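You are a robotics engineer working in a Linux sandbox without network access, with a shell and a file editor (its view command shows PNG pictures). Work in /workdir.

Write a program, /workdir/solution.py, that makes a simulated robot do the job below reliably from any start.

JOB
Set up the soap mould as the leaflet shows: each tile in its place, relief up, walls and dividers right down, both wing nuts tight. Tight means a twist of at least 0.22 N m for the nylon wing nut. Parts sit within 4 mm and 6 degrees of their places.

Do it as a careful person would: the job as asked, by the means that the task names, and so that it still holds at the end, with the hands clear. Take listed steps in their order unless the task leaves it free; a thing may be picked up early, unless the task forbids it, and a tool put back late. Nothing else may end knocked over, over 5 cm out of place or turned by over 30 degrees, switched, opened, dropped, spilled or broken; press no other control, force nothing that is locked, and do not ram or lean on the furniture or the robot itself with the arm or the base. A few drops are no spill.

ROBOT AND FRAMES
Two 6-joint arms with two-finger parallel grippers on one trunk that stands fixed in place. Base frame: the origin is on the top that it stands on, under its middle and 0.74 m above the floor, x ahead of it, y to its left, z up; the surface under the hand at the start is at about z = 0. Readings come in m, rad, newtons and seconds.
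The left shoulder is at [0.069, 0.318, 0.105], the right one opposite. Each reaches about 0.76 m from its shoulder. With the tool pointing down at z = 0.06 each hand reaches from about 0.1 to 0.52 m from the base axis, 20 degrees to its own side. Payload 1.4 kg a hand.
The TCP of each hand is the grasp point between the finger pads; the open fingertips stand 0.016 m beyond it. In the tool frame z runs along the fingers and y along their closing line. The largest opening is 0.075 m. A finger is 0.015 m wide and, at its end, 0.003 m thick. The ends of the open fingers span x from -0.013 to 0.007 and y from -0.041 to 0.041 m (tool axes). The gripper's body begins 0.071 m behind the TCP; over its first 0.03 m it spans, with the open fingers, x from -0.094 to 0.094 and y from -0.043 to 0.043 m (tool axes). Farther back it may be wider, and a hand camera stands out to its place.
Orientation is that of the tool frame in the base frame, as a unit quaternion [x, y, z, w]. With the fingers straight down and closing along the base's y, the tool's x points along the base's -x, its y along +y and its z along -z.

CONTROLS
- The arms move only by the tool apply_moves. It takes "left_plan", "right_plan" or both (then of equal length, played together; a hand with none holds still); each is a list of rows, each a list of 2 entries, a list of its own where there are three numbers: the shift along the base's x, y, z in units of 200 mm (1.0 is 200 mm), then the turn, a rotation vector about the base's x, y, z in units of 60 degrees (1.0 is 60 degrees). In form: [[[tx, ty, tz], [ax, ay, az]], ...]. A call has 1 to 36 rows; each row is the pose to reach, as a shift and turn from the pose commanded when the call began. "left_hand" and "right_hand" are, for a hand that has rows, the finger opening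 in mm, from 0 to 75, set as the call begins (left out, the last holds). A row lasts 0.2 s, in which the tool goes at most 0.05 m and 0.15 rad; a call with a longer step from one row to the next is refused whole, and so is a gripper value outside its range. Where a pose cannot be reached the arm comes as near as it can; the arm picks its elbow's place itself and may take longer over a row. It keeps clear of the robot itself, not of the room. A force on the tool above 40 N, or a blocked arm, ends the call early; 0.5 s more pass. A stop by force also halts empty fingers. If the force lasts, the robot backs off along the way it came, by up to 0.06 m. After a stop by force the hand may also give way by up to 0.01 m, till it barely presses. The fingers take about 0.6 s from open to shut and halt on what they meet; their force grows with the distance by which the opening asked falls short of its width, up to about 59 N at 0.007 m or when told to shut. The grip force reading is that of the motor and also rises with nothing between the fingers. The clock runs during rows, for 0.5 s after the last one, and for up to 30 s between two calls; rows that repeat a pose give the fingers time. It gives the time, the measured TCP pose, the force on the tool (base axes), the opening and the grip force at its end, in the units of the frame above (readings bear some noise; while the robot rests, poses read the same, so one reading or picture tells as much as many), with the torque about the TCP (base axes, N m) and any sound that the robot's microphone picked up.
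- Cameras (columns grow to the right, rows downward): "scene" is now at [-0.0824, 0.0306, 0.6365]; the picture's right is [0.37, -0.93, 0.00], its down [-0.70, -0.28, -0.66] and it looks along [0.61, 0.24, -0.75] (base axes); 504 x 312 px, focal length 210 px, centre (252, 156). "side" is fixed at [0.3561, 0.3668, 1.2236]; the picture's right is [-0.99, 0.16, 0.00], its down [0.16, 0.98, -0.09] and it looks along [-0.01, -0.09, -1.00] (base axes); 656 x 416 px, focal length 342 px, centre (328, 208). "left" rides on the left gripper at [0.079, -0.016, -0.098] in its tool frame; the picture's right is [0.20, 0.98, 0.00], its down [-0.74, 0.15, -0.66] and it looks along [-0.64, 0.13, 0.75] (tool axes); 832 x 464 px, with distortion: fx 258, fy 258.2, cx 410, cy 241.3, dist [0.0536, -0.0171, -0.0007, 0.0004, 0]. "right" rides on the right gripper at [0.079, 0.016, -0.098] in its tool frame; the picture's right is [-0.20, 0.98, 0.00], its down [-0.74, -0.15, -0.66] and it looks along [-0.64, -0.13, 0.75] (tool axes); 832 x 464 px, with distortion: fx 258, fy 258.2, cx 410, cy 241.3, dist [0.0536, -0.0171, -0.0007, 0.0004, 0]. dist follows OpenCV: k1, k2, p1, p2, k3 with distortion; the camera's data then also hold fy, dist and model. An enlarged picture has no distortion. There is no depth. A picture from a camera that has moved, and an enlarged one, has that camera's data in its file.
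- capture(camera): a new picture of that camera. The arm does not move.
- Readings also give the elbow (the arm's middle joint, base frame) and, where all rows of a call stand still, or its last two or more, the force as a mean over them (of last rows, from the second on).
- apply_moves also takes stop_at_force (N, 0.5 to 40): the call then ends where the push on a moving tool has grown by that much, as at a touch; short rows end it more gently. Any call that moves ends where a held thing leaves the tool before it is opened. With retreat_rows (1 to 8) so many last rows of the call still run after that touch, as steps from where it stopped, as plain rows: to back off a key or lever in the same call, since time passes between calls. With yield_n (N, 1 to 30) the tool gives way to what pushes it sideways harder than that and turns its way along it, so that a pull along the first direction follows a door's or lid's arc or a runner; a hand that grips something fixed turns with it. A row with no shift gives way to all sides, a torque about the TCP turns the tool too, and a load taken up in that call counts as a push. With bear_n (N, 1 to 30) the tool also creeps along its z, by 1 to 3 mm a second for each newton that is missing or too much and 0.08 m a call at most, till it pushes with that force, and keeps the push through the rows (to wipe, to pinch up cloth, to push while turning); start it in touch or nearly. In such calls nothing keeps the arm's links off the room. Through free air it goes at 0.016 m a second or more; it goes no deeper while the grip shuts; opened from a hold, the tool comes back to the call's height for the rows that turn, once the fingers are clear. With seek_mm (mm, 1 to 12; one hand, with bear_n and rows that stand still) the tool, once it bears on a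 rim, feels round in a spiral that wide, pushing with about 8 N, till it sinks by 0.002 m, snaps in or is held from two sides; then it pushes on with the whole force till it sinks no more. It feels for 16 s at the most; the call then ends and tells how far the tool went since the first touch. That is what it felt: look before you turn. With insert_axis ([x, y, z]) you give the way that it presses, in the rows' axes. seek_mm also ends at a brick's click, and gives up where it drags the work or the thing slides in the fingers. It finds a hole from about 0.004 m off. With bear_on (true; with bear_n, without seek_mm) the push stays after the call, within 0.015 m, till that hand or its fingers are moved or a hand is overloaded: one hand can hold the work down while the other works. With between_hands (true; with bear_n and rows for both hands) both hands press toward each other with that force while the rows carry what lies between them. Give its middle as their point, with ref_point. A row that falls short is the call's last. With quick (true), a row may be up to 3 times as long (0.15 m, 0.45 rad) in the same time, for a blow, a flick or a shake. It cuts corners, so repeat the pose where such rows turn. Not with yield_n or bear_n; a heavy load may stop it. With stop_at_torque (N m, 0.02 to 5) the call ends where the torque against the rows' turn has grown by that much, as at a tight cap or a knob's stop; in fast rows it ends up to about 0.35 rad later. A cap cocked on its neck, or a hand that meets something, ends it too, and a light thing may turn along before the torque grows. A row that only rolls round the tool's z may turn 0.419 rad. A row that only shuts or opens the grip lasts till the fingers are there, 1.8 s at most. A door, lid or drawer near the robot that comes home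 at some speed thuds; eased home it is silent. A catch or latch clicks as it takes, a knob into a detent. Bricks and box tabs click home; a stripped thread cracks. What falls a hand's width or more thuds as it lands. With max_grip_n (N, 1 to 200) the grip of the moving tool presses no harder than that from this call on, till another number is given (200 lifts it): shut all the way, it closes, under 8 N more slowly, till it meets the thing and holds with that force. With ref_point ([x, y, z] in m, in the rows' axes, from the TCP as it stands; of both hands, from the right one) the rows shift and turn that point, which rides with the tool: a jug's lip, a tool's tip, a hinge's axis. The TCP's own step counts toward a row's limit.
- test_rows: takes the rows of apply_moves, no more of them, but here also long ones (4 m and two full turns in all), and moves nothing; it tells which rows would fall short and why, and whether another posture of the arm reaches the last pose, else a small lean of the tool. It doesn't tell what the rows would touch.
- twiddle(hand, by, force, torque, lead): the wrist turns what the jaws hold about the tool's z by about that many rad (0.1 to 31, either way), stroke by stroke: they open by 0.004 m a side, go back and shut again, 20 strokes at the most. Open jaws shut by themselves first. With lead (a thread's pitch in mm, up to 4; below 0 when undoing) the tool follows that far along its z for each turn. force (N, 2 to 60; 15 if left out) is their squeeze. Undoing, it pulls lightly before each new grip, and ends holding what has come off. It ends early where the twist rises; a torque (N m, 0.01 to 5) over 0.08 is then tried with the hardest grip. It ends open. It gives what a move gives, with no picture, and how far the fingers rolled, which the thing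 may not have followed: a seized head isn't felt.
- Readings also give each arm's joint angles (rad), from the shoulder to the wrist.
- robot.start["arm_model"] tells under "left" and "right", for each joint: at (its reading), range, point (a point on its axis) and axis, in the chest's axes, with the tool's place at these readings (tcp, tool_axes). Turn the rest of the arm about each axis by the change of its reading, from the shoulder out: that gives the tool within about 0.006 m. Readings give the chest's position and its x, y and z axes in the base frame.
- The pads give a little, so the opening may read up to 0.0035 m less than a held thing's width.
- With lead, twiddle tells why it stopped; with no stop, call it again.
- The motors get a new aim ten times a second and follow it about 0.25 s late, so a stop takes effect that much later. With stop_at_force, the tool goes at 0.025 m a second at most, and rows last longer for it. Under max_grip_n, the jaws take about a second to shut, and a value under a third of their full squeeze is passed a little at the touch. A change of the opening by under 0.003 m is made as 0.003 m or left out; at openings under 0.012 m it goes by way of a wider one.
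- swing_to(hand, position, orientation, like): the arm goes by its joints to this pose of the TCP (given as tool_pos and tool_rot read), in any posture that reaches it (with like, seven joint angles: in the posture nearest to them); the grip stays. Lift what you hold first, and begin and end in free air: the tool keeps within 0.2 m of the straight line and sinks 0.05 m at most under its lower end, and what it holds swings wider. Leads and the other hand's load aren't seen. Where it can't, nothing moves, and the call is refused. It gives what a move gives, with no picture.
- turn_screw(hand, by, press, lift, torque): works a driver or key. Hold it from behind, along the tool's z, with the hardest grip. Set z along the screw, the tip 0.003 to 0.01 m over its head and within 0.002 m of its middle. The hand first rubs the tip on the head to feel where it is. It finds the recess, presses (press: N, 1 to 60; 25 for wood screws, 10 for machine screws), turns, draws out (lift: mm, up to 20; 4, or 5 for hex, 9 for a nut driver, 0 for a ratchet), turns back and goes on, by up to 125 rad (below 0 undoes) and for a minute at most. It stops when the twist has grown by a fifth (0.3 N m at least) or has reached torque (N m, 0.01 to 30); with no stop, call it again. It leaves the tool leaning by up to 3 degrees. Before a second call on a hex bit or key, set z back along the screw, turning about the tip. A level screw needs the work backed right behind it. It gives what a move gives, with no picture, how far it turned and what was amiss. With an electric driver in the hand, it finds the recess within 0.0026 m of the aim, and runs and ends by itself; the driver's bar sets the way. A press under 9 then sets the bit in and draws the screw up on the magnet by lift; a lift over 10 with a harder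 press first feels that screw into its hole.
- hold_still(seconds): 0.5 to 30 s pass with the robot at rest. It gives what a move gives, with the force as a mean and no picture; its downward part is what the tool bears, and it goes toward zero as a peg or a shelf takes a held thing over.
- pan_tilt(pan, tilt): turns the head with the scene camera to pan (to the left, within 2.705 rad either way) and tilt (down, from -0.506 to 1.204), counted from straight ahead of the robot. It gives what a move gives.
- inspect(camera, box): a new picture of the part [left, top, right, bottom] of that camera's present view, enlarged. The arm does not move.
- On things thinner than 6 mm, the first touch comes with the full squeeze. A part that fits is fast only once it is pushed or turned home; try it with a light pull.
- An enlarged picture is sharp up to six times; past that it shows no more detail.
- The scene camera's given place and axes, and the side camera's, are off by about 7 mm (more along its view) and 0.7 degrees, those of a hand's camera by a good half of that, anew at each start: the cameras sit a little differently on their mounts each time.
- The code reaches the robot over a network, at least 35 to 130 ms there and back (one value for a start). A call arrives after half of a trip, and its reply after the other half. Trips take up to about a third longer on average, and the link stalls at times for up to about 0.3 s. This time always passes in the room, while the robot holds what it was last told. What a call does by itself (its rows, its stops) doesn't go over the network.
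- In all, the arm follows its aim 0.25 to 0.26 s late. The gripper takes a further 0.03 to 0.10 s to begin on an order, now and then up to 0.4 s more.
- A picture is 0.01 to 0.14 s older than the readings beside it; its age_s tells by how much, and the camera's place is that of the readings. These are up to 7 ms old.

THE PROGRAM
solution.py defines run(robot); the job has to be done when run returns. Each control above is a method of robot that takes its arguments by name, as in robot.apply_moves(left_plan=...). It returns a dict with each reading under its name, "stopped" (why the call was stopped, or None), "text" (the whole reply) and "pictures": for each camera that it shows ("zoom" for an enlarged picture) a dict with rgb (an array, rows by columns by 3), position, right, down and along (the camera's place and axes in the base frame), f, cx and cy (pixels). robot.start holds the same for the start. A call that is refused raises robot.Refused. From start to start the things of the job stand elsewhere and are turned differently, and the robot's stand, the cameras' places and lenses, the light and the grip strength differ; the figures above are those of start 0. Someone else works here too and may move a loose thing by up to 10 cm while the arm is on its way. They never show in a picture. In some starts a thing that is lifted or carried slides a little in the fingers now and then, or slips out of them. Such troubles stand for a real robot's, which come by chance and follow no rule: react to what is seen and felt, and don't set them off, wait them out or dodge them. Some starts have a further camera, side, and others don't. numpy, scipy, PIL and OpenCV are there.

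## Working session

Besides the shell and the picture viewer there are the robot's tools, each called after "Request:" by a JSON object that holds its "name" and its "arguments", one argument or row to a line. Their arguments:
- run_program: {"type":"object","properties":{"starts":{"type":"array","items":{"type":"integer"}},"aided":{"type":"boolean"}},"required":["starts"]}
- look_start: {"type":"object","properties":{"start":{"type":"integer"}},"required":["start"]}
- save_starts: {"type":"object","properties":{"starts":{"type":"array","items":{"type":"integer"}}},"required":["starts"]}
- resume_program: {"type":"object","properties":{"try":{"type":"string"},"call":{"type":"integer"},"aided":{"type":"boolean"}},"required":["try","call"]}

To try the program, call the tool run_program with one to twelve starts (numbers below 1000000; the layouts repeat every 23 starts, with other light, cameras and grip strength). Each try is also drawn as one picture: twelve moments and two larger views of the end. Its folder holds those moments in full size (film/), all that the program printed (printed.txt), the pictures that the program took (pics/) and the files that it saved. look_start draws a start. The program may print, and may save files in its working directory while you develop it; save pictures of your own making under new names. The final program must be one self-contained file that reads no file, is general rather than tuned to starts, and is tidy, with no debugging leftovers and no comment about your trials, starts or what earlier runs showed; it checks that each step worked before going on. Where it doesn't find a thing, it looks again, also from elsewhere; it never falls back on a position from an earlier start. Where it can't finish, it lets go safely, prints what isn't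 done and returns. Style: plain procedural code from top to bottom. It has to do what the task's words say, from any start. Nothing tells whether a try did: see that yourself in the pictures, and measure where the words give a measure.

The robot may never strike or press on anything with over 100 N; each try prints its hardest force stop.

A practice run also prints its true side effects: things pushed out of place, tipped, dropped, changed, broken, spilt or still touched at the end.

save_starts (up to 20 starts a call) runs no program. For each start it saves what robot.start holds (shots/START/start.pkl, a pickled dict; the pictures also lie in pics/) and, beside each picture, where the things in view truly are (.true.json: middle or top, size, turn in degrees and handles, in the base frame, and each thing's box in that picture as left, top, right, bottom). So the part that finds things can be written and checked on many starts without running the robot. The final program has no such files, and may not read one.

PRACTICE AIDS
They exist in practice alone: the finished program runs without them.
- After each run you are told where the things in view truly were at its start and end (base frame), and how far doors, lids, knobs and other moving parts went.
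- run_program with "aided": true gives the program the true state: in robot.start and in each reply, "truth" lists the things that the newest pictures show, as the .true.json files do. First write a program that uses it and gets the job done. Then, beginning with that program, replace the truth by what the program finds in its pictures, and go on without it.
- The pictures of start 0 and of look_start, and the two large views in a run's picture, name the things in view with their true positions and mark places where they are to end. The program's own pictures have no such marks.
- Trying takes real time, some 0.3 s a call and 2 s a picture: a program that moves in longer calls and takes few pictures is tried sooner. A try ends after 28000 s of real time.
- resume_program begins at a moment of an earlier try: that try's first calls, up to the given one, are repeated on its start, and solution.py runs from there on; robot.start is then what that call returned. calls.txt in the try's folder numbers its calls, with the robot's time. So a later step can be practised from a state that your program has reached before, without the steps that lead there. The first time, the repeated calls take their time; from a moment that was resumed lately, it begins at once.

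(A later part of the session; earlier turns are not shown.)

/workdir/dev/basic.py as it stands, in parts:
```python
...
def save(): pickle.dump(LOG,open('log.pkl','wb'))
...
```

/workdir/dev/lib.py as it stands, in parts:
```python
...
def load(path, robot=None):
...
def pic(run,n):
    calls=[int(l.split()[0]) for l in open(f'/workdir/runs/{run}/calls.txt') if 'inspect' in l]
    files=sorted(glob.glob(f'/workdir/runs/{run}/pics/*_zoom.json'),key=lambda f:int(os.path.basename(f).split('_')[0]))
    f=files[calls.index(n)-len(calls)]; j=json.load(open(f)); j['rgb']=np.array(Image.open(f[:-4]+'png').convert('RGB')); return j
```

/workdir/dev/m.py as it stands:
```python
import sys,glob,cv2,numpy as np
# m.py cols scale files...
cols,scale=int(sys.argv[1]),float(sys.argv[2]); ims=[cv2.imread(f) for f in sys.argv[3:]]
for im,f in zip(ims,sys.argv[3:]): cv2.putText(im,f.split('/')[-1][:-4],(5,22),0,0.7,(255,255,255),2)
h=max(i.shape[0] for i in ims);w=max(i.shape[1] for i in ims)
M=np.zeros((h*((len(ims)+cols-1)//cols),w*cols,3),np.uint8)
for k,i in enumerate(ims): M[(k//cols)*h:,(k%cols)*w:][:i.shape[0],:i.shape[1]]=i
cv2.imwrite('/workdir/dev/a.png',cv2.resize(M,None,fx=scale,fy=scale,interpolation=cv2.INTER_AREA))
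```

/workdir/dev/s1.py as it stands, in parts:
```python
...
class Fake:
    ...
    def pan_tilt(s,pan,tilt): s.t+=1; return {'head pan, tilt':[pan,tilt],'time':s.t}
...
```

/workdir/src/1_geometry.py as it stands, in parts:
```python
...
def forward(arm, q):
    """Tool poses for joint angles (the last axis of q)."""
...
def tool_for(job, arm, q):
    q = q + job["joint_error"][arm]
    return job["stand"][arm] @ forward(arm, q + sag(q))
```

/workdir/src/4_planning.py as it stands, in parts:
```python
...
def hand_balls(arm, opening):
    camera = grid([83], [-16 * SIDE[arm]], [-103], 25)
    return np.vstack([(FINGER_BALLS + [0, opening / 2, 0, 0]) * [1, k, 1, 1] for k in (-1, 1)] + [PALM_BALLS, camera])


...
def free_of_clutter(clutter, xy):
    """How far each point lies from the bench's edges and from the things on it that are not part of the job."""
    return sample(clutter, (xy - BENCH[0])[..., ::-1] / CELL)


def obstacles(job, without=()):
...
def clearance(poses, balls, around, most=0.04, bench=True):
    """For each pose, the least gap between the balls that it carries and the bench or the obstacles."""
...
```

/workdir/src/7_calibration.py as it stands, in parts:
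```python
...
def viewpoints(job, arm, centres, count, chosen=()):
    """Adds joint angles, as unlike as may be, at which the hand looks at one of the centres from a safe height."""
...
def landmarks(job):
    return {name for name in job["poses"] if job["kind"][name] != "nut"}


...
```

```bash
cd /workdir && sed -n 48,75p runs/057_start131/calls.txt | cut -c1-300; ls runs/057_start131 | head -30; ls runs/057_start131/pics | sed -n 1,200p | tr '\n' ' '; cat dev/trace.py
```

```text
48 108.6 s inspect
49 113.7 s apply_moves
50 113.8 s inspect
51 115.7 s apply_moves
52 115.8 s inspect
53 117.0 s apply_moves
54 117.1 s inspect
55 122.3 s apply_moves
56 126.0 s apply_moves
57 126.0 s inspect
58 129.0 s apply_moves
59 129.1 s inspect
60 133.7 s apply_moves
61 133.8 s inspect
62 137.6 s apply_moves
63 137.7 s inspect
64 142.6 s apply_moves
65 142.7 s inspect
66 146.4 s apply_moves
67 146.5 s inspect
68 149.8 s apply_moves
69 154.0 s apply_moves
70 154.9 s swing_to
71 156.2 s pan_tilt
72 156.3 s inspect
73 156.4 s inspect
74 156.5 s inspect
75 156.6 s inspect
calls.txt
film
film.png
fit_0027_anchored.jpg
fit_0027_find_group.jpg
fit_0031_fingertips_seen.jpg
fit_0034_anchored.jpg
fit_0036_anchored.jpg
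fit_0038_anchored.jpg
fit_0040_anchored.jpg
fit_0042_anchored.jpg
fit_0044_anchored.jpg
fit_0046_anchored.jpg
fit_0048_anchored.jpg
fit_0050_anchored.jpg
fit_0054_fingertips_seen.jpg
fit_0057_anchored.jpg
fit_0059_anchored.jpg
fit_0061_anchored.jpg
fit_0063_anchored.jpg
fit_0065_anchored.jpg
fit_0067_anchored.jpg
fit_0093_anchored.jpg
fit_0093_find_group.jpg
fit_0097_fingertips_seen.jpg
fit_0100_anchored.jpg
fit_0102_anchored.jpg
fit_0104_anchored.jpg
fit_0106_anchored.jpg
fit_0108_anchored.jpg
000_left.json 000_left.png 000_right.json 000_right.png 000_scene.json 000_scene.png 000_side.json 000_side.png 007_zoom.json 007_zoom.png 008_zoom.json 008_zoom.png 009_zoom.json 009_zoom.png 010_zoom.json 010_zoom.png 012_zoom.json 012_zoom.png 013_zoom.json 013_zoom.png 014_zoom.json 014_zoom.png 015_zoom.json 015_zoom.png 020_zoom.json 020_zoom.png 021_zoom.json 021_zoom.png 022_zoom.json 022_zoom.png 023_zoom.json 023_zoom.png 028_zoom.json 028_zoom.png 029_zoom.json 029_zoom.png 030_zoom.json 030_zoom.png 031_zoom.json 031_zoom.png 034_zoom.json 034_zoom.png 036_zoom.json 036_zoom.png 040_zoom.json 040_zoom.png 043_zoom.json 043_zoom.png 046_zoom.json 046_zoom.png 048_zoom.json 048_zoom.png 051_zoom.json 051_zoom.png 054_zoom.json 054_zoom.png 057_zoom.json 057_zoom.png 060_zoom.json 060_zoom.png 062_zoom.json 062_zoom.png 065_zoom.json 065_zoom.png 067_zoom.json 067_zoom.png 071_zoom.json 071_zoom.png 074_zoom.json 074_zoom.png 076_zoom.json 076_zoom.png 079_zoom.json 079_zoom.png 081_zoom.json 081_zoom.png 084_zoom.json 084_zoom.png 090_zoom.json 090_zoom.png 091_zoom.json 091_zoom.png 092_zoom.json 092_zoom.png 093_zoom.json 093_zoom.png 095_zoom.json 095_zoom.png 096_zoom.json 096_zoom.png 097_zoom.json 097_zoom.png 098_zoom.json 098_zoom.png 1007_zoom.json 1007_zoom.png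 1015_zoom.json 1015_zoom.png 1023_zoom.json 1023_zoom.png 102_zoom.json 102_zoom.png 1030_zoom.json 1030_zoom.png 1037_zoom.json 1037_zoom.png 103_zoom.json 103_zoom.png 1044_zoom.json 1044_zoom.png 104_zoom.json 104_zoom.png 1051_zoom.json 1051_zoom.png 1059_zoom.json 1059_zoom.png 105_zoom.json 105_zoom.png 1066_zoom.json 1066_zoom.png 1100_zoom.json 1100_zoom.png 110_zoom.json 110_zoom.png 111_zoom.json 111_zoom.png 112_zoom.json 112_zoom.png 1135_zoom.json 1135_zoom.png 113_zoom.json 113_zoom.png 1152_zoom.json 1152_zoom.png 116_zoom.json 116_zoom.png 118_zoom.json 118_zoom.png 121_zoom.json 121_zoom.png 124_zoom.json 124_zoom.png 126_zoom.json 126_zoom.png 128_zoom.json 128_zoom.png 131_zoom.json 131_zoom.png 133_zoom.json 133_zoom.png 136_zoom.json 136_zoom.png 138_zoom.json 138_zoom.png 140_zoom.json 140_zoom.png 142_zoom.json 142_zoom.png 144_zoom.json 144_zoom.png 148_zoom.json 148_zoom.png 150_zoom.json 150_zoom.png 152_zoom.json 152_zoom.png 155_zoom.json 155_zoom.png 157_zoom.json 157_zoom.png 159_zoom.json 159_zoom.png 161_zoom.json 161_zoom.png 164_zoom.json 164_zoom.png 166_zoom.json 166_zoom.png 169_zoom.json 169_zoom.png 176_zoom.json 176_zoom.png 177_zoom.json 177_zoom.png 187_zoom.json 187_zoom.png 188_zoom.json 188_zoom.png 190_zoom.json 190_zoom.png 200_zoom.json 200_zoom.png 201_zoom.json 201_zoom.png 211_zoom.json 211_zoom.png 212_zoom.json 212_zoom.png 214_zoom.json 214_zoom.png 
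# ================= dev only
import re, pickle, time, json, os, traceback
np.set_printoptions(precision=1, suppress=True, linewidth=220)
LOG = open('trace.txt', 'w', buffering=1)
CALLS = [0]; SEEN = {}
class Proxy:
    def __init__(s, r): s.r = r; s.start = r.start; s.Refused = r.Refused
    def __getattr__(s, n):
        f = getattr(s.r, n)
        def g(*a, **k):
            CALLS[0] += 1
            out = f(*a, **k)
            if out.get('stopped'): log('   STOPPED', n, out['stopped'])
            if n not in ('inspect', 'capture'):
                for l in out.get('text', '').split('\n'):
                    key = re.sub(r'[-0-9.]+', '#', l)
                    if l.split(':')[0] not in s.start and 'mean force' not in l and 'joints allow' not in l and 'stopped in row' not in l and SEEN.setdefault(key, 0) < (50 if re.search('sound|heard|click|thud|crack', l) else 2):
                        SEEN[key] += 1; log('   TEXT', n, l)
            return out
        return g
def log(*a): print(re.sub(r'\[ ', '[', re.sub(r'(?<![0-9])-0\.(?![0-9])', '0.', re.sub(' +', ' ', ' '.join(map(str, (CALLS[0],) + a))))), file=LOG)
def mmdeg(d): return np.r_[d[:3] * 1e3, np.degrees(d[3:])]
def draw(view, scene, poses, wanted, spacing=3.0):
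    im = np.clip(view['rgb'], 0, 255).astype(np.uint8).copy()
    e = visible_edges(view, scene, poses, set(wanted), spacing)
    if len(e['uv']):
        e['at'], e['quality'] = edge_candidates(view, e, 3)
        gap, w, _ = edge_residuals(view, e, poses, [], 2.5)
        for p, g, ww in zip(e['uv'], gap, w):
            im[int(round(p[1])), int(round(p[0]))] = (0, 255, 255) if ww > 0.1 and abs(g) < 1.3 else (255, 0, 0)
    return im
DEPTH = [0]; LASTFIT = {}
_fit = fit
def fit(views, scene, poses, priors, wanted, *a, **k):
    r = _fit(views, scene, poses, priors, wanted, *a, **k)
    LASTFIT.update(views=views, scene=scene, r=r, wanted=wanted, priors=priors, n=LASTFIT.get('n', 0) + 1)
    return r
def show_fit(tag):
    if 'r' not in LASTFIT: return
    f = LASTFIT; r = f['r']
    ims = [draw(v, f['scene'], r['poses'], f['wanted']) for v in f['views']]
    h = max(i.shape[0] for i in ims)
    cv2.imwrite(f'fit_{CALLS[0]:04d}_{tag}.jpg', np.hstack([np.pad(i, ((0, h - i.shape[0]), (0, 0), (0, 0))) for i in ims])[..., ::-1], [1, 92])
    out = []
    for p in f['priors']:
        P = r['poses'][p['parent']] if p['parent'] else np.eye(4)
        d = mmdeg(offset(inv(P) @ r['poses'][p['body']], p['nominal']))
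        if p is f['priors'][-1] or p is f['priors'][0] or np.abs(d).max() > 2:
            out.append(f"{p['body'].split(' at ')[0]} {r['share'].get(p['body'], total_share(r, f['wanted'])):.2f}/{r['count'].get(p['body'], sum(r['count'].values()))} {d}")
    log('   fit', tag, f"x{f['n']}", ' | '.join(out)); LASTFIT.clear()
def traced(name, after=None, show=False):
    f = globals()[name]
    def g(*a, **k):
        t = time.time()
        if show: LASTFIT.clear()
        try:
            out = f(*a, **k)
        except Setback as e:
            if show: show_fit(name)
            log(name, 'SETBACK', e); raise
        if show: show_fit(name)
        try:
            if after: log(name, after(out, *a, **k))
        except Exception as e: log(name, 'trace error', e)
        return out
    globals()[name] = g
def forces(job, arm): return f"F{np.array(job['now'][arm + '_force']).round().astype(int)} lag{(offset(aim(job, arm), tool(job, arm))[:3] * 1e3).round().astype(int)}"
traced('fingertips_seen', lambda o, *a: None if o is None else o * 1e3, True)
traced('anchored', None, True)
traced('solve_calibration', lambda o, job, c, *a: f"{c} {o} dq{np.degrees(job['calibration'][c])} stand{mmdeg(offset(job['stand'][c], np.eye(4)))} mount{mmdeg(offset(job['mount'][c], job['nominal mount'][c]))}")
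traced('map_clutter', lambda o, job, *a: np.array([job['walls'][1][2][1], job['walls'][0][3][1]]) * 1e3)
traced('survey', lambda o, job, names, v: f"{len(v)} views " + ' '.join(f"{n}:{MERIT.get(n, 0):.2f}{np.round(job['poses'][n][:3, 3] * 1e3).astype(int) if n in job['poses'] else None}" for n in names))
MERIT = {}
_spot = spot
def spot(job, v, name, *a, **k):
    o = _spot(job, v, name, *a, **k); MERIT[name] = o[0]; return o
traced('sight', None, True)
traced('locate', None, True)
traced('plan_move', lambda p, *a: p and f"{p['name']} {p['grasp']['arm']} g{p['grasp']['index']} {'seat' if 'seat' in p else 'rough' if 'rough' in p else 'hand' if 'next grasp' in p else 'bench'} cost {p['cost']:.1f} {(p['goal'][:3, 3] * 1e3).astype(int)}")
traced('line_up', lambda o, job, arm, target, *a, **k: f"{mmdeg(offset(tool(job, arm), target))} {forces(job, arm)}")
traced('reach', lambda o, job, arm, target, **k: f"{mmdeg(offset(tool(job, arm), target))} {forces(job, arm)} q{joints(job, arm).round(2) * 10}")
traced('scrub', lambda o, job, arm, *a: f"z {tool(job, arm)[2, 3] * 1e3:.1f} {forces(job, arm)}")
traced('lower', lambda o, job, arm, target, *a, **k: f"{mmdeg(offset(tool(job, arm), target))} z {tool(job, arm)[2, 3] * 1e3:.1f} {forces(job, arm)}")
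traced('set_jaws', lambda o, job, arm, w, *a, **k: f"{arm} {w * 1e3:.1f} -> {opening(job, arm) * 1e3:.1f} {job['now'][arm + '_finger_force']} at {tool(job, arm)[:3, 3] * 1e3} {forces(job, arm)}")
traced('read_nut', lambda o, job, arm, name: f"{o * 1e3:.1f} yaw {np.degrees(heading(job['poses'][name])) % 180:.0f} cleats {[round(float(np.degrees(heading(inv(job['poses']['base']) @ T)) + 90) % 180 - 90, 1) for T in placed_of(job, 'cleat')]} rel {(np.degrees(heading(job['poses'][name]) - heading(tool(job, arm))) + 90) % 180 - 90:.0f}", True)
traced('plan_stroke', lambda o, *a: f"{o['arm']} {np.degrees(rotvec(o['lean']))} {np.degrees(o['first']):.0f}")
traced('turn_nut', lambda o, job, st, *a: f"{o} {job['now'][st['arm'] + '_wrist_torque'][2]:.2f} idle {np.median(st['idle']):.2f} left {stroke_yaw(job, st) - st['last']:.2f} of {st['first'] - st['last']:.2f} grip {job['now'][st['arm'] + '_finger_force']} {opening(job, st['arm']) * 1e3:.1f} off {(apply(tool(job, st['arm']), [-0.002, -0.001, 0.016]) - st['centre']) * 1e3} {forces(job, st['arm'])}")
traced('find_group', lambda o, j, v, n, *a: f'{n[0]} {o}', True)
def rel(k, T, goal): return mmdeg(offset(min([inv(goal) @ T @ a for a in alike(k)], key=lambda A: apart(k, A, np.eye(4))), np.eye(4)))
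traced('misfit', lambda o, k, T, goal: f"{k} {np.array(o) * 1e3} {rel(k, T, goal)}")
def save_state(job):
    st = {k: v for k, v in job.items() if k != 'robot'}
    st['now'] = {k: v for k, v in st['now'].items() if k != 'pictures'}
    seats = [s for step in STEPS for _, s in step]
    st['placed'] = {n: [i for i, s in enumerate(seats) if s is t][0] for n, t in job['placed'].items()}
    st['lens'] = {k: dict(v, rgb=np.zeros(v['rgb'].shape[:2] + (0,))) for k, v in job['lens'].items()}
    pickle.dump(st, open(f'state_{CALLS[0]:04d}.pkl', 'wb'))
def load_state(path, robot):
    job = pickle.load(open(path, 'rb')); job['robot'] = robot; job.setdefault('doubted', set()); job.setdefault('tight', set()); job.setdefault('in vain', []); job.setdefault('squared', [])
    seats = [s for step in STEPS for _, s in step]
    job['placed'] = {n: seats[i] for n, i in job['placed'].items()}
    if 'racks' in job:
        L = [T for k, T in job['racks'] if k == 'long divider'][0]; Sh = [T for k, T in job.pop('racks') if k != 'long divider'][0]
        job['kind']['rack'] = 'rack'; job['poses']['rack'] = pose(rz(heading(L)), apply(L, (0, 0.024 * np.sign((inv(L) @ Sh)[1, 3]), 0)) * [1, 1, 0])
        job.update({'failed': {}, 'setbacks': 0, 'last seen': {}, 'bench colour': {'head': job['bench colour']}, 'doubted': set()})
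    return job
import resource
_next_move, _take_stock, _prepare = next_move, take_stock, prepare
def staged(f):
    def g(job):
        if f is not _prepare: save_state(job)
        log('====', f.__name__, f"t={job['now']['time']:.0f} real={time.time() - T0:.0f} placed={len(job['placed'])} {resource.getrusage(0).ru_maxrss // 1000}MB")
        try:
            return f(job)
        except Setback as e:
            log('!!!!', e); raise
        except Exception as e:
            log('!!!! EXC', traceback.format_exc()[-700:]); print('EXC', repr(e)); raise
    return g
next_move, take_stock, prepare = map(staged, (next_move, take_stock, prepare))
_route = route
def route(*a):
    o = _route(*a)
    if o[1].min() < min(o[1][0], o[1][-1], 0.012) - 0.004: log('   route lacks', 'least', round(o[1].min() * 1e3), 'ends', (o[1][[0, -1]] * 1e3).round())
    return o
def brief(T): return None if T is None else f"{(T[:3, 3] * 1e3).astype(int)} up{T[2, :3].round(2) * 100} yaw {np.degrees(heading(T)):.0f}"
traced('out_of_place', lambda o, *a: o)
traced('wall_faces', lambda o, *a: np.array(list(o.values())) * 1e3)
traced('square_up', lambda o, job, n: [round(float(np.degrees(heading(inv(job['poses']['base']) @ T)) + 90) % 180 - 90, 1) for T in placed_of(job, 'cleat')])
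traced('push_outward', lambda o, *a: o)
_rwr = right_way_round
def right_way_round(views, scene, poses, name, kind):
    o = _rwr(views, scene, poses, name, kind)
    if kind in TILES and (views[0]['source'] != 'head' or o[2, 2] < 0.5):
        log('   marks', views[0]['source'], name, round(o[2, 2]), [round(float(sum(marks_seen(v, scene, dict(poses, **{name: T}), name, kind) for v in views)), 2) for T in (o, o @ flipped(kind))])
    return o
_best_guess = best_guess
def best_guess(job, views, name, guesses):
    t = time.time(); o = _best_guess(job, views, name, guesses)
    log('best_guess', name, views[0]['source'], len(guesses), f"{o[0]:.2f}", brief(o[1]), f"{time.time() - t:.0f}s")
    if o[1] is not None:
        scene = bench_scene(job) + [(name, SHAPES[job['kind'][name]], np.eye(4))]
        LASTFIT.update(views=views, scene=scene, r=dict(poses=dict(poses_with(job, views), **{name: o[1]})), wanted={name}, priors=[])
        show_fit('guess_' + views[0]['source'])
    st = {k: v for k, v in job.items() if k not in ('robot', 'now', 'lens', 'placed')}
    pickle.dump((st, [dict(v, maps={}, rgb=v['rgb'].astype(np.uint8)) for v in views], name, guesses), open(f"guess_{CALLS[0]:04d}_{name[:4]}.pkl", 'wb'))
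    return o
JOB = {}; _begin = begin
def begin(robot):
    JOB['job'] = _begin(robot); return JOB['job']
_run = run
T0 = time.time()
def run(robot):
    robot = Proxy(robot)
    try:
        if RESUME and robot.start['time'] > 1:
            def gap(p):
                now = pickle.load(open('/workdir/' + p, 'rb'))['now']
                return abs(now['time'] - robot.start['time']) + 1000 * sum(norm(np.subtract(now[k], robot.start.get(k, now[k]))) for k in ('left_tool_pos', 'right_tool_pos'))
            path = min(RESUME, key=gap)
            CALLS[0] = int(path[-8:-4]); job = JOB['job'] = load_state('/workdir/' + path, robot); log('resumed', path, gap(path))
            EXPERIMENT(job) if 'EXPERIMENT' in globals() else (work(job), finish(job))
        else:
            _run(robot)
    except Exception:
        log(traceback.format_exc()[-500:]); print(traceback.format_exc()[-100:])
    if JOB: save_state(JOB['job'])
    log("end", f"real={time.time() - T0:.0f}")
```

```bash
cd /workdir && ls runs/057_start131/*.pkl | head -20; cat dev/lib.py; python3 - <<'E'
import pickle,numpy as np
np.set_printoptions(precision=3,suppress=True)
for n in ('0271','0272','0285'):
    j=pickle.load(open(f'runs/057_start131/state_{n}.pkl','rb'))
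    print(n, j['now']['text'])
    print(j['command'], j['calibration'])
E
```

```text
runs/057_start131/guess_0297_flow.pkl
runs/057_start131/guess_0301_flow.pkl
runs/057_start131/state_0139.pkl
runs/057_start131/state_0159.pkl
runs/057_start131/state_0181.pkl
runs/057_start131/state_0201.pkl
runs/057_start131/state_0227.pkl
runs/057_start131/state_0252.pkl
runs/057_start131/state_0254.pkl
runs/057_start131/state_0256.pkl
runs/057_start131/state_0271.pkl
runs/057_start131/state_0272.pkl
runs/057_start131/state_0284.pkl
runs/057_start131/state_0285.pkl
runs/057_start131/state_0301.pkl
runs/057_start131/state_0321.pkl
runs/057_start131/state_0333.pkl
runs/057_start131/state_0377.pkl
runs/057_start131/state_0391.pkl
runs/057_start131/state_0433.pkl
import pickle,time,json,sys,glob,os
from PIL import Image
for f in sorted(glob.glob('/workdir/src/[0-9]*.py')): exec(compile(open(f).read(),f,'exec'))
np.set_printoptions(precision=2,suppress=True,linewidth=200)
NAME={'mould base':'base','side wall':'wall','end block':'block','long divider':'long divider','short divider':'short divider','clamp cleat':'cleat','sun tile':'sun','leaf tile':'leaf','flower tile':'flower'}
LAY=json.load(open('/workdir/dev/layouts.json'))
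def truth_of(s): return [(NAME[t['name']],pose(rz(np.radians(t['yaw'])),t['centre'][:2]+[t['foot_top_z'][0]])) for t in LAY[str(s%23)]]
def sheet(ims,cols,out='/workdir/dev/a.png',scale=1):
    h=max(i.shape[0] for i in ims);w=max(i.shape[1] for i in ims)
    M=np.zeros((h*((len(ims)+cols-1)//cols),w*cols,3),np.uint8)
    for k,i in enumerate(ims): M[(k//cols)*h:,(k%cols)*w:][:i.shape[0],:i.shape[1]]=i
    Image.fromarray(cv2.resize(M,None,fx=scale,fy=scale,interpolation=cv2.INTER_AREA)).save(out)
def diff(A,B): d=offset(A,B); return np.r_[d[:3]*1e3,np.degrees(d[3:])]
def stitched(q): return dict(q[0],rgb=np.vstack([np.hstack([q[0]['rgb'],q[1]['rgb']]),np.hstack([q[2]['rgb'],q[3]['rgb']])]))

def load(path, robot=None):
    job = pickle.load(open(path, 'rb')); job['robot'] = robot; job.setdefault('doubted', set()); job.setdefault('tight', set()); job.setdefault('in vain', []); job.setdefault('squared', [])
    seats = [s for step in STEPS for _, s in step]
    job['placed'] = {n: seats[i] for n, i in job['placed'].items()}
    if 'racks' in job:
        L = [T for k, T in job['racks'] if k == 'long divider'][0]; Sh = [T for k, T in job.pop('racks') if k != 'long divider'][0]
        job['kind']['rack'] = 'rack'; job['poses']['rack'] = pose(rz(heading(L)), apply(L, (0, 0.024 * np.sign((inv(L) @ Sh)[1, 3]), 0)) * [1, 1, 0])
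        job.update({'failed': {}, 'setbacks': 0, 'last seen': {}, 'bench colour': {'head': job['bench colour']}, 'doubted': set()})
    return job

def pic(run,n):
    calls=[int(l.split()[0]) for l in open(f'/workdir/runs/{run}/calls.txt') if 'inspect' in l]
    files=sorted(glob.glob(f'/workdir/runs/{run}/pics/*_zoom.json'),key=lambda f:int(os.path.basename(f).split('_')[0]))
    f=files[calls.index(n)-len(calls)]; j=json.load(open(f)); j['rgb']=np.array(Image.open(f[:-4]+'png').convert('RGB')); return j
0271 time: 510.5
left_tool_pos: [0.2962, 0.3485, 0.4608]
left_tool_rot: [-0.081, 0.748, 0.064, 0.656]
left_force: [0.3, 0.4, 1.2]
left_wrist_torque: [-0.01, 0.02, -0.02]
left_opening: 0.075
left_finger_force: 0.0
left_joint angles: [-0.199, -0.593, 0.0, 1.405, 0.892, 1.578, 0.01]
left_elbow: [-0.0649, 0.2751, 0.324]
right_tool_pos: [0.6193, -0.2461, 0.1732]
right_tool_rot: [-0.463, 0.814, 0.054, 0.347]
right_force: [-7.0, -0.5, -5.0]
right_wrist_torque: [0.02, -0.03, -0.02]
right_opening: 0.046
right_finger_force: 52.4
right_joint angles: [0.037, 0.836, 0.0, 0.552, 1.14, 1.169, -0.869]
right_elbow: [0.276, -0.2919, 0.2819]
right joints allow a turn about the tool's z of: [0.175, -1.047]
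chest position: [0.0, -0.0001, 0.105]
chest axes: [[1.0, 0.0, 0.0], [0.0, 1.0, 0.0], [0.0, 0.0, 1.0]]
head pan, tilt: [0.096, 1.033]
stops so far: 2, the hardest at 40 N
stopped in row 10 (right hand): the arm was blocked; the commanded pose is now the measured one
{'left': array([-0.2  , -0.6  ,  1.4  ,  0.9  ,  1.571,  0.   ]), 'right': array([ 0.036,  0.842,  0.538,  1.149,  1.17 , -0.87 ])} {'left': array([ 0.002,  0.01 ,  0.01 , -0.031, -0.007, -0.031]), 'right': array([-0.008,  0.005,  0.025,  0.107,  0.004,  0.01 ]), 'head': array([-0., -0.,  0.,  0.,  0., -0.])}
0272 time: 514.5
left_tool_pos: [0.2961, 0.3489, 0.4608]
left_tool_rot: [-0.082, 0.748, 0.066, 0.655]
left_force: [-1.1, 0.0, -0.3]
left_wrist_torque: [0.02, 0.01, 0.01]
left_opening: 0.075
left_finger_force: 0.1
left_joint angles: [-0.201, -0.593, 0.0, 1.405, 0.89, 1.578, 0.01]
left_elbow: [-0.065, 0.2739, 0.324]
right_tool_pos: [0.2837, -0.35, 0.4748]
right_tool_rot: [0.077, 0.753, -0.077, 0.649]
right_force: [0.1, -0.4, 2.2]
right_wrist_torque: [0.01, 0.07, -0.01]
right_opening: 0.046
right_finger_force: 52.4
right_joint angles: [-0.209, -0.553, 0.0, 1.272, 0.997, 1.581, -0.014]
right_elbow: [-0.056, -0.2748, 0.3299]
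right joints allow a turn about the tool's z of: [2.094, -2.094]
chest position: [0.0, -0.0001, 0.105]
chest axes: [[1.0, 0.0, 0.0], [0.0, 1.0, 0.0], [0.0, 0.0, 1.0]]
head pan, tilt: [0.096, 1.033]
stops so far: 3, the hardest at 40 N
stopped in row 14 (right hand): the arm was blocked; the commanded pose is now the measured one
{'left': array([-0.2  , -0.6  ,  1.4  ,  0.9  ,  1.571,  0.   ]), 'right': array([-0.21 , -0.552,  1.272,  0.997,  1.581, -0.015])} {'left': array([ 0.002,  0.01 ,  0.01 , -0.031, -0.007, -0.031]), 'right': array([-0.008,  0.005,  0.025,  0.107,  0.004,  0.01 ]), 'head': array([-0., -0.,  0.,  0.,  0., -0.])}
0285 time: 525.3
left_tool_pos: [0.2961, 0.3489, 0.4608]
left_tool_rot: [-0.082, 0.748, 0.066, 0.655]
left_force: [0.3, -0.3, 0.2]
left_wrist_torque: [-0.02, -0.02, -0.03]
left_opening: 0.075
left_finger_force: 0.2
left_joint angles: [-0.201, -0.593, 0.0, 1.405, 0.89, 1.578, 0.01]
left_elbow: [-0.065, 0.2739, 0.324]
right_tool_pos: [0.3464, -0.3557, 0.3776]
right_tool_rot: [-0.033, 0.823, -0.085, 0.561]
right_force: [-0.2, -1.0, 2.0]
right_wrist_torque: [0.02, 0.07, 0.0]
right_opening: 0.0
right_finger_force: 40.7
right_joint angles: [-0.213, -0.501, 0.0, 1.588, 0.848, 1.475, -0.227]
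right_elbow: [-0.044, -0.2771, 0.3371]
right joints allow a turn about the tool's z of: [2.269, -1.745]
chest position: [0.0, -0.0001, 0.105]
chest axes: [[1.0, 0.0, 0.0], [0.0, 1.0, 0.0], [0.0, 0.0, 1.0]]
head pan, tilt: [0.548, 0.848]
heard: thud
stops so far: 3, the hardest at 40 N
stopped in row 3 (right hand): the held thing left the tool; the commanded pose is now the measured one
{'left': array([-0.2  , -0.6  ,  1.4  ,  0.9  ,  1.571,  0.   ]), 'right': array([-0.213, -0.499,  1.586,  0.85 ,  1.475, -0.227])} {'left': array([ 0.002,  0.01 ,  0.01 , -0.031, -0.007, -0.031]), 'right': array([-0.008,  0.005,  0.025,  0.107,  0.004,  0.01 ]), 'head': array([-0., -0.,  0.,  0.,  0., -0.])}
```

```bash
cd /workdir && cat src/7_calibration.py; cat dev/r4.py; ls runs/057_start131/film; cat runs/057_start131/printed.txt | head
```

```text
# ---------------------------------------------------------------- calibrating the arms and cameras on the parts

FINGERTIP = np.array([0.0, 0.0, 0.016])


def fingertips_seen(job, arm):
    """Where the point between the fingertips lies for the hand's camera, or None if the fingers show badly."""
    views = []
    for width in (0.02, 0.075):
        set_jaws(job, arm, width)
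        view = look(job, arm, apply(tool(job, arm), np.array(cuboid(-30, 15, -55, 55, -20, 25)) / 1000))
        view["only here"] = [("hand", FINGERS[k], shift(0, k * opening(job, arm) / 2, 0)) for k in (-1, 1)]
        views.append(dict(view, body="camera", mount=np.eye(4)))
    nominal = job["nominal mount"][arm]
    poses = search(views, [], {"hand": np.eye(4), "camera": nominal}, ["camera"], {"hand"}, 3.5, 0.1)
    result = fit(views, [], poses, [prior("camera", None, nominal, 4, 0.2)], {"hand"}, (5, 3, 2), 2.0)
    return apply(inv(result["poses"]["camera"]), FINGERTIP) if result["share"]["hand"] > 0.7 else None


def viewpoints(job, arm, centres, count, chosen=()):
    """Adds joint angles, as unlike as may be, at which the hand looks at one of the centres from a safe height."""
    rng, chosen, n = np.random.default_rng(job["setbacks"]), list(chosen), 800
    centre = rng.choice(centres, n) + [0, 0, 0.02]
    bearing = np.arctan2(*(centre - arm_foot(arm)).T[1::-1])
    R = (rz(bearing) @ ry(-rng.uniform(-0.2, 0.9, n))
         @ rx(rng.uniform(-0.45, 0.45, n)) @ rz(rng.uniform(-1.2, 1.2, n)) @ DOWN)
    tools = pose(R, centre - R[:, :, 2] * rng.uniform(0.14, 0.21, (n, 1)))
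    q, margin = joints_for(job, arm, tools)
    room = np.minimum(clearance(tools, hand_balls(arm, 0.075), obstacles(job)),
                      room_for_arm(job, arm, q, obstacles(job)))
    q = q[(margin > 0.1) & (tools[:, 2, 3] > 0.14) & (room > 0.035)]
    while len(q) and len(chosen) < count:
        gaps = norm((q[:, None] - chosen) * [3, 2, 2, 1, 1, 0.6]).min(1) if chosen else -norm(q - q.mean(0))
        chosen.append(q[gaps.argmax()])
    return chosen


def landmarks(job):
    return {name for name in job["poses"] if job["kind"][name] != "nut"}


def total_share(result, names):
    found = sum(result["share"][name] * result["count"][name] for name in names)
    return found / (sum(result["count"][name] for name in names) + 10)


def anchored(job, view, mm, degrees):
    """The view with its camera's pose fitted to the parts in it; None if that fails."""
    body, scene, poses, names = view["body"], bench_scene(job), poses_with(job, [view]), landmarks(job)
    for spread in (1, 2, 0.5, 3):
        start = search([view], scene, poses, [body], names, spread * mm,
                       spread * degrees, view["pose"] @ shift(0, 0, 0.1))
        result = fit([view], scene, start, [prior(body, None, start[body], 10, 2)], names, (8, 5, 3), 5.0)
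        if total_share(result, names) > 0.55:
            return dict(view, pose=result["poses"][body], covariance=result["covariance"][body], maps={})
    return None


def adjust(job, views):
    """Fits the parts and the views' cameras to one another."""
    poses, names = poses_with(job, views), landmarks(job)
    priors = [prior(view["body"], None, view["pose"], 6, 0.6) for view in views]
    priors += [belief(job, name, poses) for name in names]
    result = fit(views, bench_scene(job), poses, priors, names, (6, 4, 3, 2), 6.0)
    job["poses"].update({name: result["poses"][name] for name in names})
    start = result["poses"]
    for view in views:
        alone = fit([view], bench_scene(job), start,
                    [prior(view["body"], None, start[view["body"]], 10, 2)], names, (2,), 6.0)
        view.update(pose=alone["poses"][view["body"]], covariance=alone["covariance"][view["body"]])


def solve_calibration(job, source, views, fingertips=None):
    """Finds how an arm or the head stands, how its joints misread and how its camera sits. Gives each view's misfit."""
    views = [view for view in views if view["source"] == source]
    mount_sigma = np.repeat([0.007, 0.012] if source == "head" else [0.004, 0.005], 3)
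    sigma = np.r_[0.015, 0.015, 0.004, 0.012, 0.02, 0.02, np.full(6, 0.03), mount_sigma]
    floor = np.diag(np.repeat([0.0007, 0.003], 3) ** 2)
    weights = [np.linalg.cholesky(inv(4 * view["covariance"] + floor)).T for view in views]

    def residuals(x):
        stand, joint_error, mount = (x * sigma).reshape(3, 6)
        job["stand"][source] = nudged(np.eye(4), stand)
        job["mount"][source] = nudged(job["nominal mount"][source], mount)
        job["calibration"][source] = job["joint_error"][source] = joint_error
        misfits = []
        for view, weight in zip(views, weights):
            T = job["stand"][source] @ view["reading"] if source == "head" else tool_for(job, source, view["reading"])
            misfits.append(weight @ offset(T @ job["mount"][source] @ inv(view["mount"]), view["pose"]))
        if fingertips is not None:
            misfits.append((apply(job["mount"][source], fingertips) - FINGERTIP) / 0.0003)
        return np.concatenate(misfits + [x])

    best = least_squares(residuals, np.zeros(len(sigma)), loss="soft_l1", f_scale=2, max_nfev=25).x
    return norm(residuals(best)[:6 * len(views)].reshape(-1, 6))


def align_head(job, views):
    """Makes the head's views agree with one another, by way of the parts that are known so far."""
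    fitted = list(filter(None, (anchored(job, view, 8, 1) for view in views)))
    adjust(job, fitted)
    solve_calibration(job, "head", fitted)
    for view in views:
        view["pose"] = job["stand"]["head"] @ view["reading"] @ job["mount"]["head"] @ inv(view["mount"])
    adjust(job, views)


def calibrate(job, head_views):
    """Has each hand look at the parts from several sides, and works out the errors of the arms and the head."""
    fingertips, views = dict.fromkeys(ARMS), []
    for arm in ARMS:
        rest(job, arm)
        fingertips[arm], count = fingertips_seen(job, arm), 0
        solve_calibration(job, arm, views, fingertips[arm])
        centres = [job["poses"][name][:3, 3] for name in sorted(landmarks(job))]
        for q in viewpoints(job, arm, centres, 9, viewpoints(job, arm, [job["poses"]["base"][:3, 3]], 4)):
            travel(job, arm, q)
            if fingertips[arm] is None:
                fingertips[arm] = fingertips_seen(job, arm)
            whole = view_of(job, arm, enlarged(job, arm, (0, 0) + job["lens"][arm]["rgb"].shape[1::-1]))
            view = anchored(job, kept(job, whole), *((4, 0.7) if count else (12, 2.0)))
            if view:
                views, count = views + [view], count + 1
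                solve_calibration(job, arm, views, fingertips[arm])
        if count < 4:
            raise Setback(f"the {arm} hand's camera does not find the parts")
    adjust(job, views)
    views += [anchored(job, view, 4, 0.4) or view for view in head_views]
    adjust(job, views)
    for source in ARMS + ["head"]:
        if np.median(solve_calibration(job, source, views, fingertips.get(source))) > 5:
            raise Setback(f"the pictures from the {source} camera do not agree")
    job["calibrated"] = True
import sys
args=sys.argv[1:]; sys.argv=sys.argv[:1]
exec(open('/workdir/dev/r2.py').read().split("if __name__")[0])
n=0
for path in args:
    try:
        job=load(path)
        if job['held'] or job['doubted'] or loose_nuts(job) or not open_seats(job): continue
        job,name,g,arm,start,end,balls,around=case(path)
    except Exception as e: print(path,'err',repr(e)[:60]); continue
    t=time.time(); p,room=route(job,arm,start,end,balls,around); n+=1
    if room.min()<min(room[0],room[-1],0.016)-0.004 or time.time()-t>2: print(path[5:],name,arm,f'{time.time()-t:.1f}s',(room[[0,room.argmin(),-1]]*1e3).round(),flush=True)
print(n,'routes')
00_0s.png
01_66s.png
02_122s.png
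03_174s.png
04_281s.png
05_444s.png
06_621s.png
07_949s.png
08_1110s.png
09_1307s.png
10_1611s.png
11_1851s.png
Setback: the right arm was stopped on its way: stopped in row 12 (right hand): the force on the tool passed its limit at 40 N (the readings are from after the stop); the commanded pose is now the measured one
Setback: the right arm was stopped on its way: stopped in row 10 (right hand): the arm was blocked; the commanded pose is now the measured one
Setback: the right arm was stopped on its way: stopped in row 14 (right hand): the arm was blocked; the commanded pose is now the measured one
Setback: the flower slipped out of the fingers
The mould is set up.
```

```bash
cd /workdir && grep -l 'was blocked' runs/*/trace.txt; grep -c 'passed its limit' runs/05*/trace.txt | grep -v ':0'; cat > solution.py <<'E'
import numpy as np
def run(robot):
    print(robot.start['text'])
    r=robot.pan_tilt(pan=-0.3,tilt=0.85)
    robot.capture(camera='scene'); robot.capture(camera='right')
    try: robot.capture(camera='side')
    except Exception as e: print(e)
E
```

```text
runs/012_start28/trace.txt
runs/020_start25/trace.txt
runs/057_start131/trace.txt
runs/057_start131/trace.txt:2
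```

Request:
{"name": "resume_program", "arguments": {
  "try": "057_start131",
  "call": 68
}}

```text
start 131: the program ran to its end; ended at 152 s after 4 calls; force stops 1, the hardest at 40 N; side effects: none; picture: runs/058_start131/film.png
truly, at the start (base frame, m): mould base middle [0.279, 0.04, 0.047], turned 87.0 degrees; flower tile middle [0.425, -0.135, 0.007], turned -17.0 degrees; sun tile middle [0.475, -0.258, 0.007], turned 3.0 degrees; leaf tile middle [0.426, -0.346, 0.007], turned 8.0 degrees; leaf tile middle [0.521, -0.194, 0.007], turned -2.0 degrees; sun tile middle [0.379, -0.257, 0.007], turned 133.0 degrees; flower tile middle [0.616, -0.25, 0.007], turned 55.0 degrees; long divider middle [0.324, 0.316, 0.03], turned -2.0 degrees; side wall middle [0.362, 0.229, 0.025], turned -2.0 degrees; end block middle [0.21, -0.342, 0.025], turned -42.0 degrees; short divider middle [0.255, 0.366, 0.03], turned -2.0 degrees; clamp cleat middle [0.156, 0.447, 0.012], turned 93.0 degrees; side wall middle [0.364, 0.274, 0.025], turned 2.0 degrees; end block middle [0.408, -0.436, 0.025], turned -58.0 degrees; short divider middle [0.395, 0.362, 0.03], turned -2.0 degrees; clamp cleat middle [0.404, 0.575, 0.012], turned 73.0 degrees
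truly, at the end (base frame, m): mould base middle [0.279, 0.04, 0.047], turned 87.0 degrees; flower tile middle [0.425, -0.135, 0.007], turned -17.0 degrees; sun tile middle [0.475, -0.258, 0.007], turned 3.0 degrees; leaf tile middle [0.426, -0.346, 0.007], turned 8.0 degrees; leaf tile middle [0.521, -0.194, 0.007], turned -2.0 degrees; sun tile middle [0.379, -0.257, 0.007], turned 133.0 degrees; flower tile middle [0.616, -0.25, 0.007], turned 55.0 degrees; long divider middle [0.324, 0.316, 0.03], turned -2.0 degrees; side wall middle [0.362, 0.229, 0.025], turned -2.0 degrees; end block middle [0.21, -0.342, 0.025], turned -42.0 degrees; short divider middle [0.255, 0.366, 0.03], turned -2.0 degrees; clamp cleat middle [0.156, 0.447, 0.012], turned 93.0 degrees; side wall middle [0.364, 0.274, 0.025], turned 2.0 degrees; end block middle [0.408, -0.436, 0.025], turned -58.0 degrees; short divider middle [0.395, 0.362, 0.03], turned -2.0 degrees; clamp cleat middle [0.404, 0.575, 0.012], turned 73.0 degrees
time: 149.8
left_tool_pos: [0.2968, 0.3484, 0.4613]
left_tool_rot: [-0.079, 0.747, 0.066, 0.657]
left_force: [-0.4, 0.4, 0.6]
left_wrist_torque: [-0.03, 0.0, -0.01]
left_opening: 0.0748
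left_finger_force: 0.0
left_joint angles: [-0.195, -0.593, 0.0, 1.407, 0.887, 1.581, 0.007]
left_elbow: [-0.065, 0.2752, 0.3239]
right_tool_pos: [0.5923, -0.1311, 0.1881]
right_tool_rot: [-0.112, 0.933, 0.053, 0.339]
right_force: [3.1, 1.2, 1.0]
right_wrist_torque: [0.06, -0.05, 0.08]
right_opening: 0.0746
right_finger_force: 0.2
right_joint angles: [0.309, 0.817, 0.0, 0.522, 1.101, 1.593, 0.061]
right_elbow: [0.2619, -0.235, 0.286]
right joints allow a turn about the tool's z of: [1.92, -2.094]
chest position: [-0.0001, -0.0001, 0.105]
chest axes: [[1.0, 0.0001, 0.0], [-0.0001, 1.0, 0.0], [0.0, 0.0, 1.0]]
head pan, tilt: [-0.752, 0.85]
stops so far: 1, the hardest at 40 N
stopped in row 12 (right hand): the force on the tool passed its limit at 40 N (the readings are from after the stop); the commanded pose is now the measured one
```

```bash
cd /workdir && ls runs/058_start131/pics runs/058_start131/film; python3 dev/m.py 2 1 $(ls runs/058_start131/pics/*.png | tail -3) runs/057_start131/film/02_122s.png; grep -n "was blocked" runs/012_start28/trace.txt runs/020_start25/trace.txt | cut -c1-200
```

```text
runs/058_start131/film:
00_0s.png
01_13s.png
02_19s.png
03_60s.png
04_74s.png
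05_89s.png
06_97s.png
07_108s.png
08_122s.png
09_138s.png
10_146s.png
11_152s.png

runs/058_start131/pics:
088_scene.json
088_scene.png
089_right.json
089_right.png
090_side.json
090_side.png
runs/012_start28/trace.txt:10:[91]    STOPPED apply_moves stopped in row 16 (right hand): the arm was blocked (forearm on something outside); the commanded pose is now the measured one
runs/012_start28/trace.txt:20:<run_path>.Setback: the right arm was stopped on its way: stopped in row 16 (right hand): the arm was blocked (forearm on something outside); the commanded pose is now th
runs/020_start25/trace.txt:18:543 STOPPED apply_moves stopped in row 3 (right hand): the arm was blocked (forearm on something outside); the commanded pose is now the measured one
runs/020_start25/trace.txt:21:543 TEXT apply_moves stopped in row 3 (right hand): the arm was blocked (forearm on something outside); the commanded pose is now the measured one
```

View /workdir/dev/a.png

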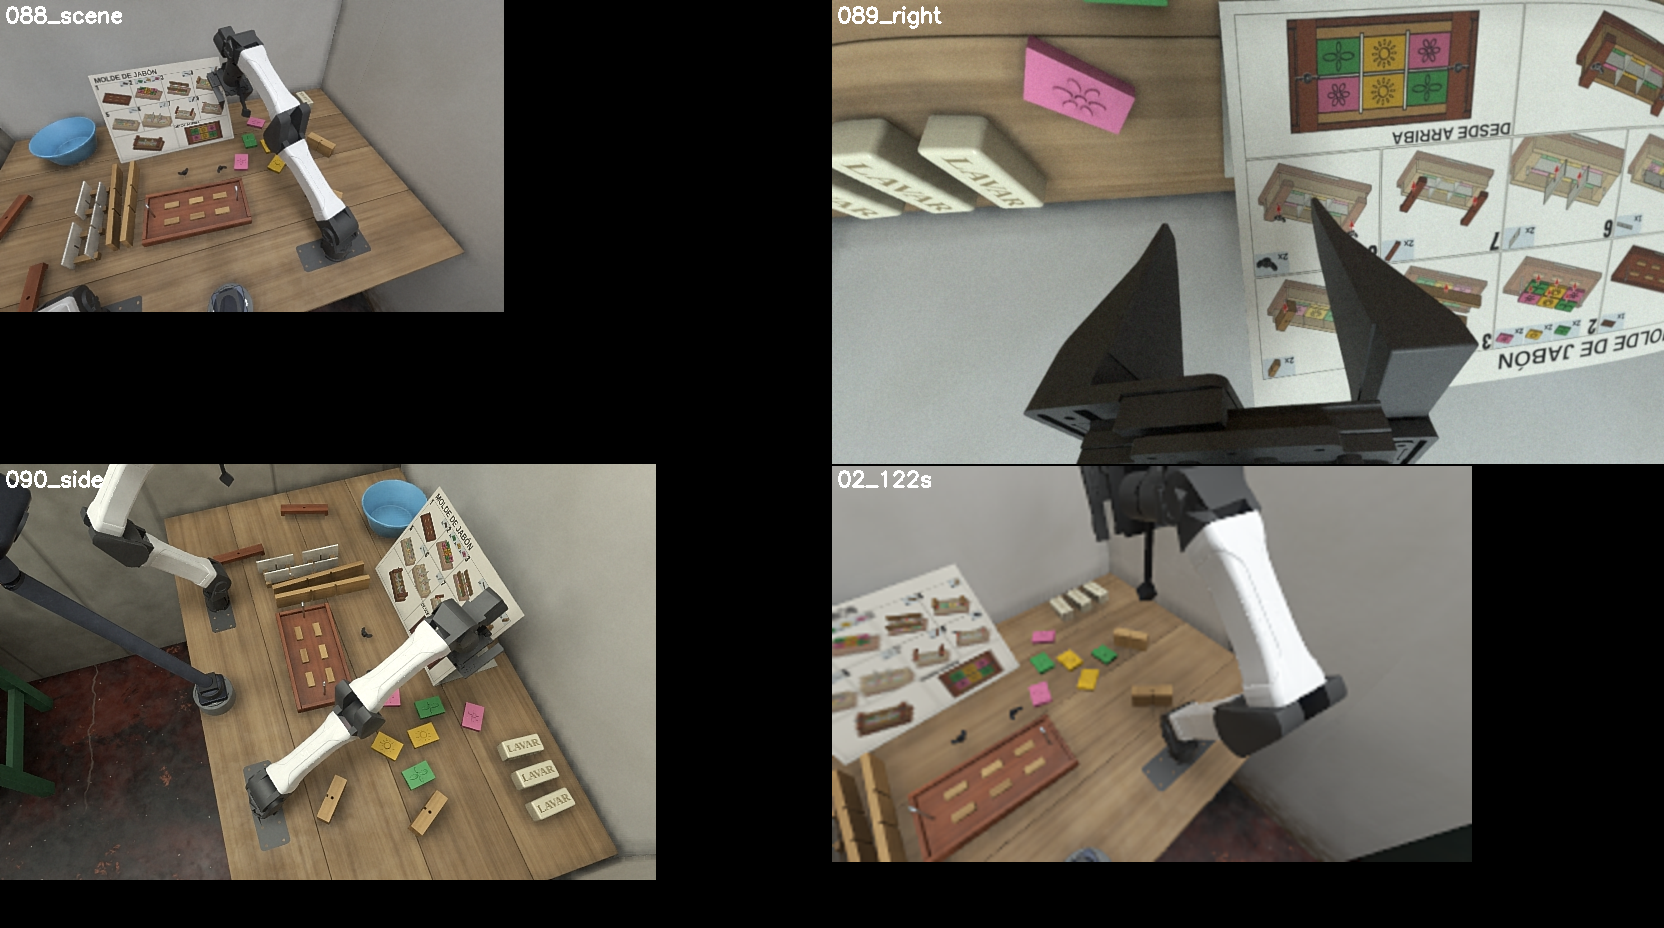

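```bash
cd /workdir && sed -n '/^def map_clutter/,/^def /p' src/6_looking.py; cat > dev/r5.py <<'E'
exec(open('/workdir/dev/lib.py').read())
job=load('runs/057_start131/state_0139.pkl'); arm='right'
cal=(job['stand'][arm].copy(),job['calibration'][arm].copy())
job['calibrated']=False; job['setbacks']=0
job['stand'][arm]=np.eye(4); job['calibration'][arm]=job['joint_error'][arm]=np.zeros(6)
centres=[job['poses'][n][:3,3] for n in sorted(landmarks(job))]
V=viewpoints(job,arm,centres,9,viewpoints(job,arm,[job['poses']['base'][:3,3]],4))
for q in V: print(q, forward(arm,q)[:3,3])
job['stand'][arm]=cal[0]; job['calibration'][arm]=job['joint_error'][arm]=cal[1]
print()
for q in V: print(tool_for(job,arm,q)[:3,3], clearance(tool_for(job,arm,q)[None],hand_balls(arm,.075),obstacles(job)))
for q in ([0.309, 0.817, 0.522, 1.101, 1.593, 0.061],[0.037, 0.836,0.552, 1.14, 1.169, -0.869]):
    T=tool_for(job,arm,np.array(q)); print(T[:3,3],T[:3,2], clearance(T[None],hand_balls(arm,.075),obstacles(job),0.2), free_of_clutter(job['clutter'],T[None,:2,3]))
c=job['clutter']; im=np.clip(c*2000+128,0,255).astype(np.uint8); im=np.dstack([im]*3); im[np.abs(c)<0.002]=(255,0,0)
print(c.shape)
im=cv2.resize(im[::-1,::-1],None,fx=3,fy=3)
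Image.fromarray(im).save('dev/a.png')
j=pic('057_start131',67); print(j['position'],j['along'])
E
python3 dev/r5.py
```

```text
def map_clutter(job, views, least_area):
    """Maps the signed distance to the bench's edges and to the tall things on it that hide at least so much of it."""
    xy = cells(*BENCH, CELL)
    foreign, bare = np.zeros((2,) + xy.shape[:2], bool)
    for view in views:
        known = silhouettes(job, view, bench_scene(job) + view["only here"])
        odd = np.isin(view["material"], [MATERIALS.index(m) for m in ("white", "black", "room")])
        uv = project(view, apply(inv(camera_of(view)), np.dstack([xy, np.zeros(xy.shape[:2])])))
        inside = ((uv > 0) & (uv < view["size"] - 1)).all(2) & (sample(known.astype(np.float32), uv) == 0)
        foreign |= inside & (sample(odd.astype(np.float32), uv) > 0.5)
        bare |= inside & (sample((view["material"] == 0).astype(np.float32), uv) > 0.5)
    foreign = (foreign & ~bare & ((xy[..., 0] > 0.48) | (np.abs(xy[..., 1]) > 0.42))).astype(np.uint8)
    _, labels, stats, _ = cv2.connectedComponentsWithStats(cv2.morphologyEx(foreign, cv2.MORPH_OPEN, np.ones((3, 3))))
    foreign = ((labels > 0) & (stats[labels, cv2.CC_STAT_AREA] > least_area / CELL ** 2)).astype(np.uint8)
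    labels = cv2.connectedComponents(1 - cv2.morphologyEx(foreign, cv2.MORPH_CLOSE, np.ones((9, 9))))[1]
    free = (labels == labels[40, 180]).astype(np.uint8)
    sides = xy[(free == 0) & (xy[..., 0] > 0.12) & (xy[..., 0] < 0.48), 1]
    right, left = sides[sides < -0.4].max(initial=BENCH[0, 1]), sides[sides > 0.4].min(initial=BENCH[1, 1])
    job["walls"] = [block_at(pose(), [[-1, low, 0], [1, high, 1]]) for low, high in ((-2, right), (left, 2))]
    inside, outside = (cv2.distanceTransform(mask, cv2.DIST_L2, 5) for mask in (free, 1 - free))
    job["clutter"] = CELL * (inside - outside).clip(-250, 250)


SURE, LIKELY = 0.78, 0.65


def survey(job, names, views):
[ 0.94  0.05  1.6   1.07  1.5  -0.15] [ 0.26 -0.02  0.17]
[ 1.6  -0.28  2.09  0.85  2.34  0.7 ] [ 0.15 -0.03  0.15]
[ 0.42 -0.42  2.24  0.71  0.87 -0.62] [ 0.26 -0.11  0.15]
[ 1.02 -0.66  2.4   0.54  1.62  0.08] [ 0.2  -0.08  0.14]
[-0.77  0.04  1.6   1.27  1.03 -1.05] [ 0.32 -0.48  0.18]
[0.07 0.71 0.72 1.25 1.6  0.37] [ 0.55 -0.25  0.16]
[ 1.12  0.82  0.71  0.83  1.52 -1.07] [0.36 0.24 0.17]
[-0.    0.12  1.69  0.65  1.55  1.13] [ 0.5  -0.26  0.17]
[-0.25 -0.5   2.3   0.56  1.15 -0.12] [ 0.34 -0.31  0.15]

[ 0.27 -0.05  0.16] [0.04]
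[ 0.18 -0.06  0.14] [0.03]
[ 0.27 -0.13  0.13] [0.02]
[ 0.22 -0.1   0.12] [0.02]
[ 0.33 -0.46  0.17] [0.04]
[ 0.56 -0.26  0.15] [0.04]
[0.38 0.21 0.15] [0.02]
[ 0.51 -0.26  0.15] [0.03]
[ 0.35 -0.3   0.13] [0.01]
[ 0.6  -0.14  0.17] [ 0.52  0.15 -0.84] [-0.02] [-0.01]
[ 0.63 -0.25  0.15] [ 0.41  0.41 -0.82] [0.04] [0.1]
(188, 410)
[0.4439, -0.2171, 0.2154] [0.847, -0.3093, -0.4323]
```

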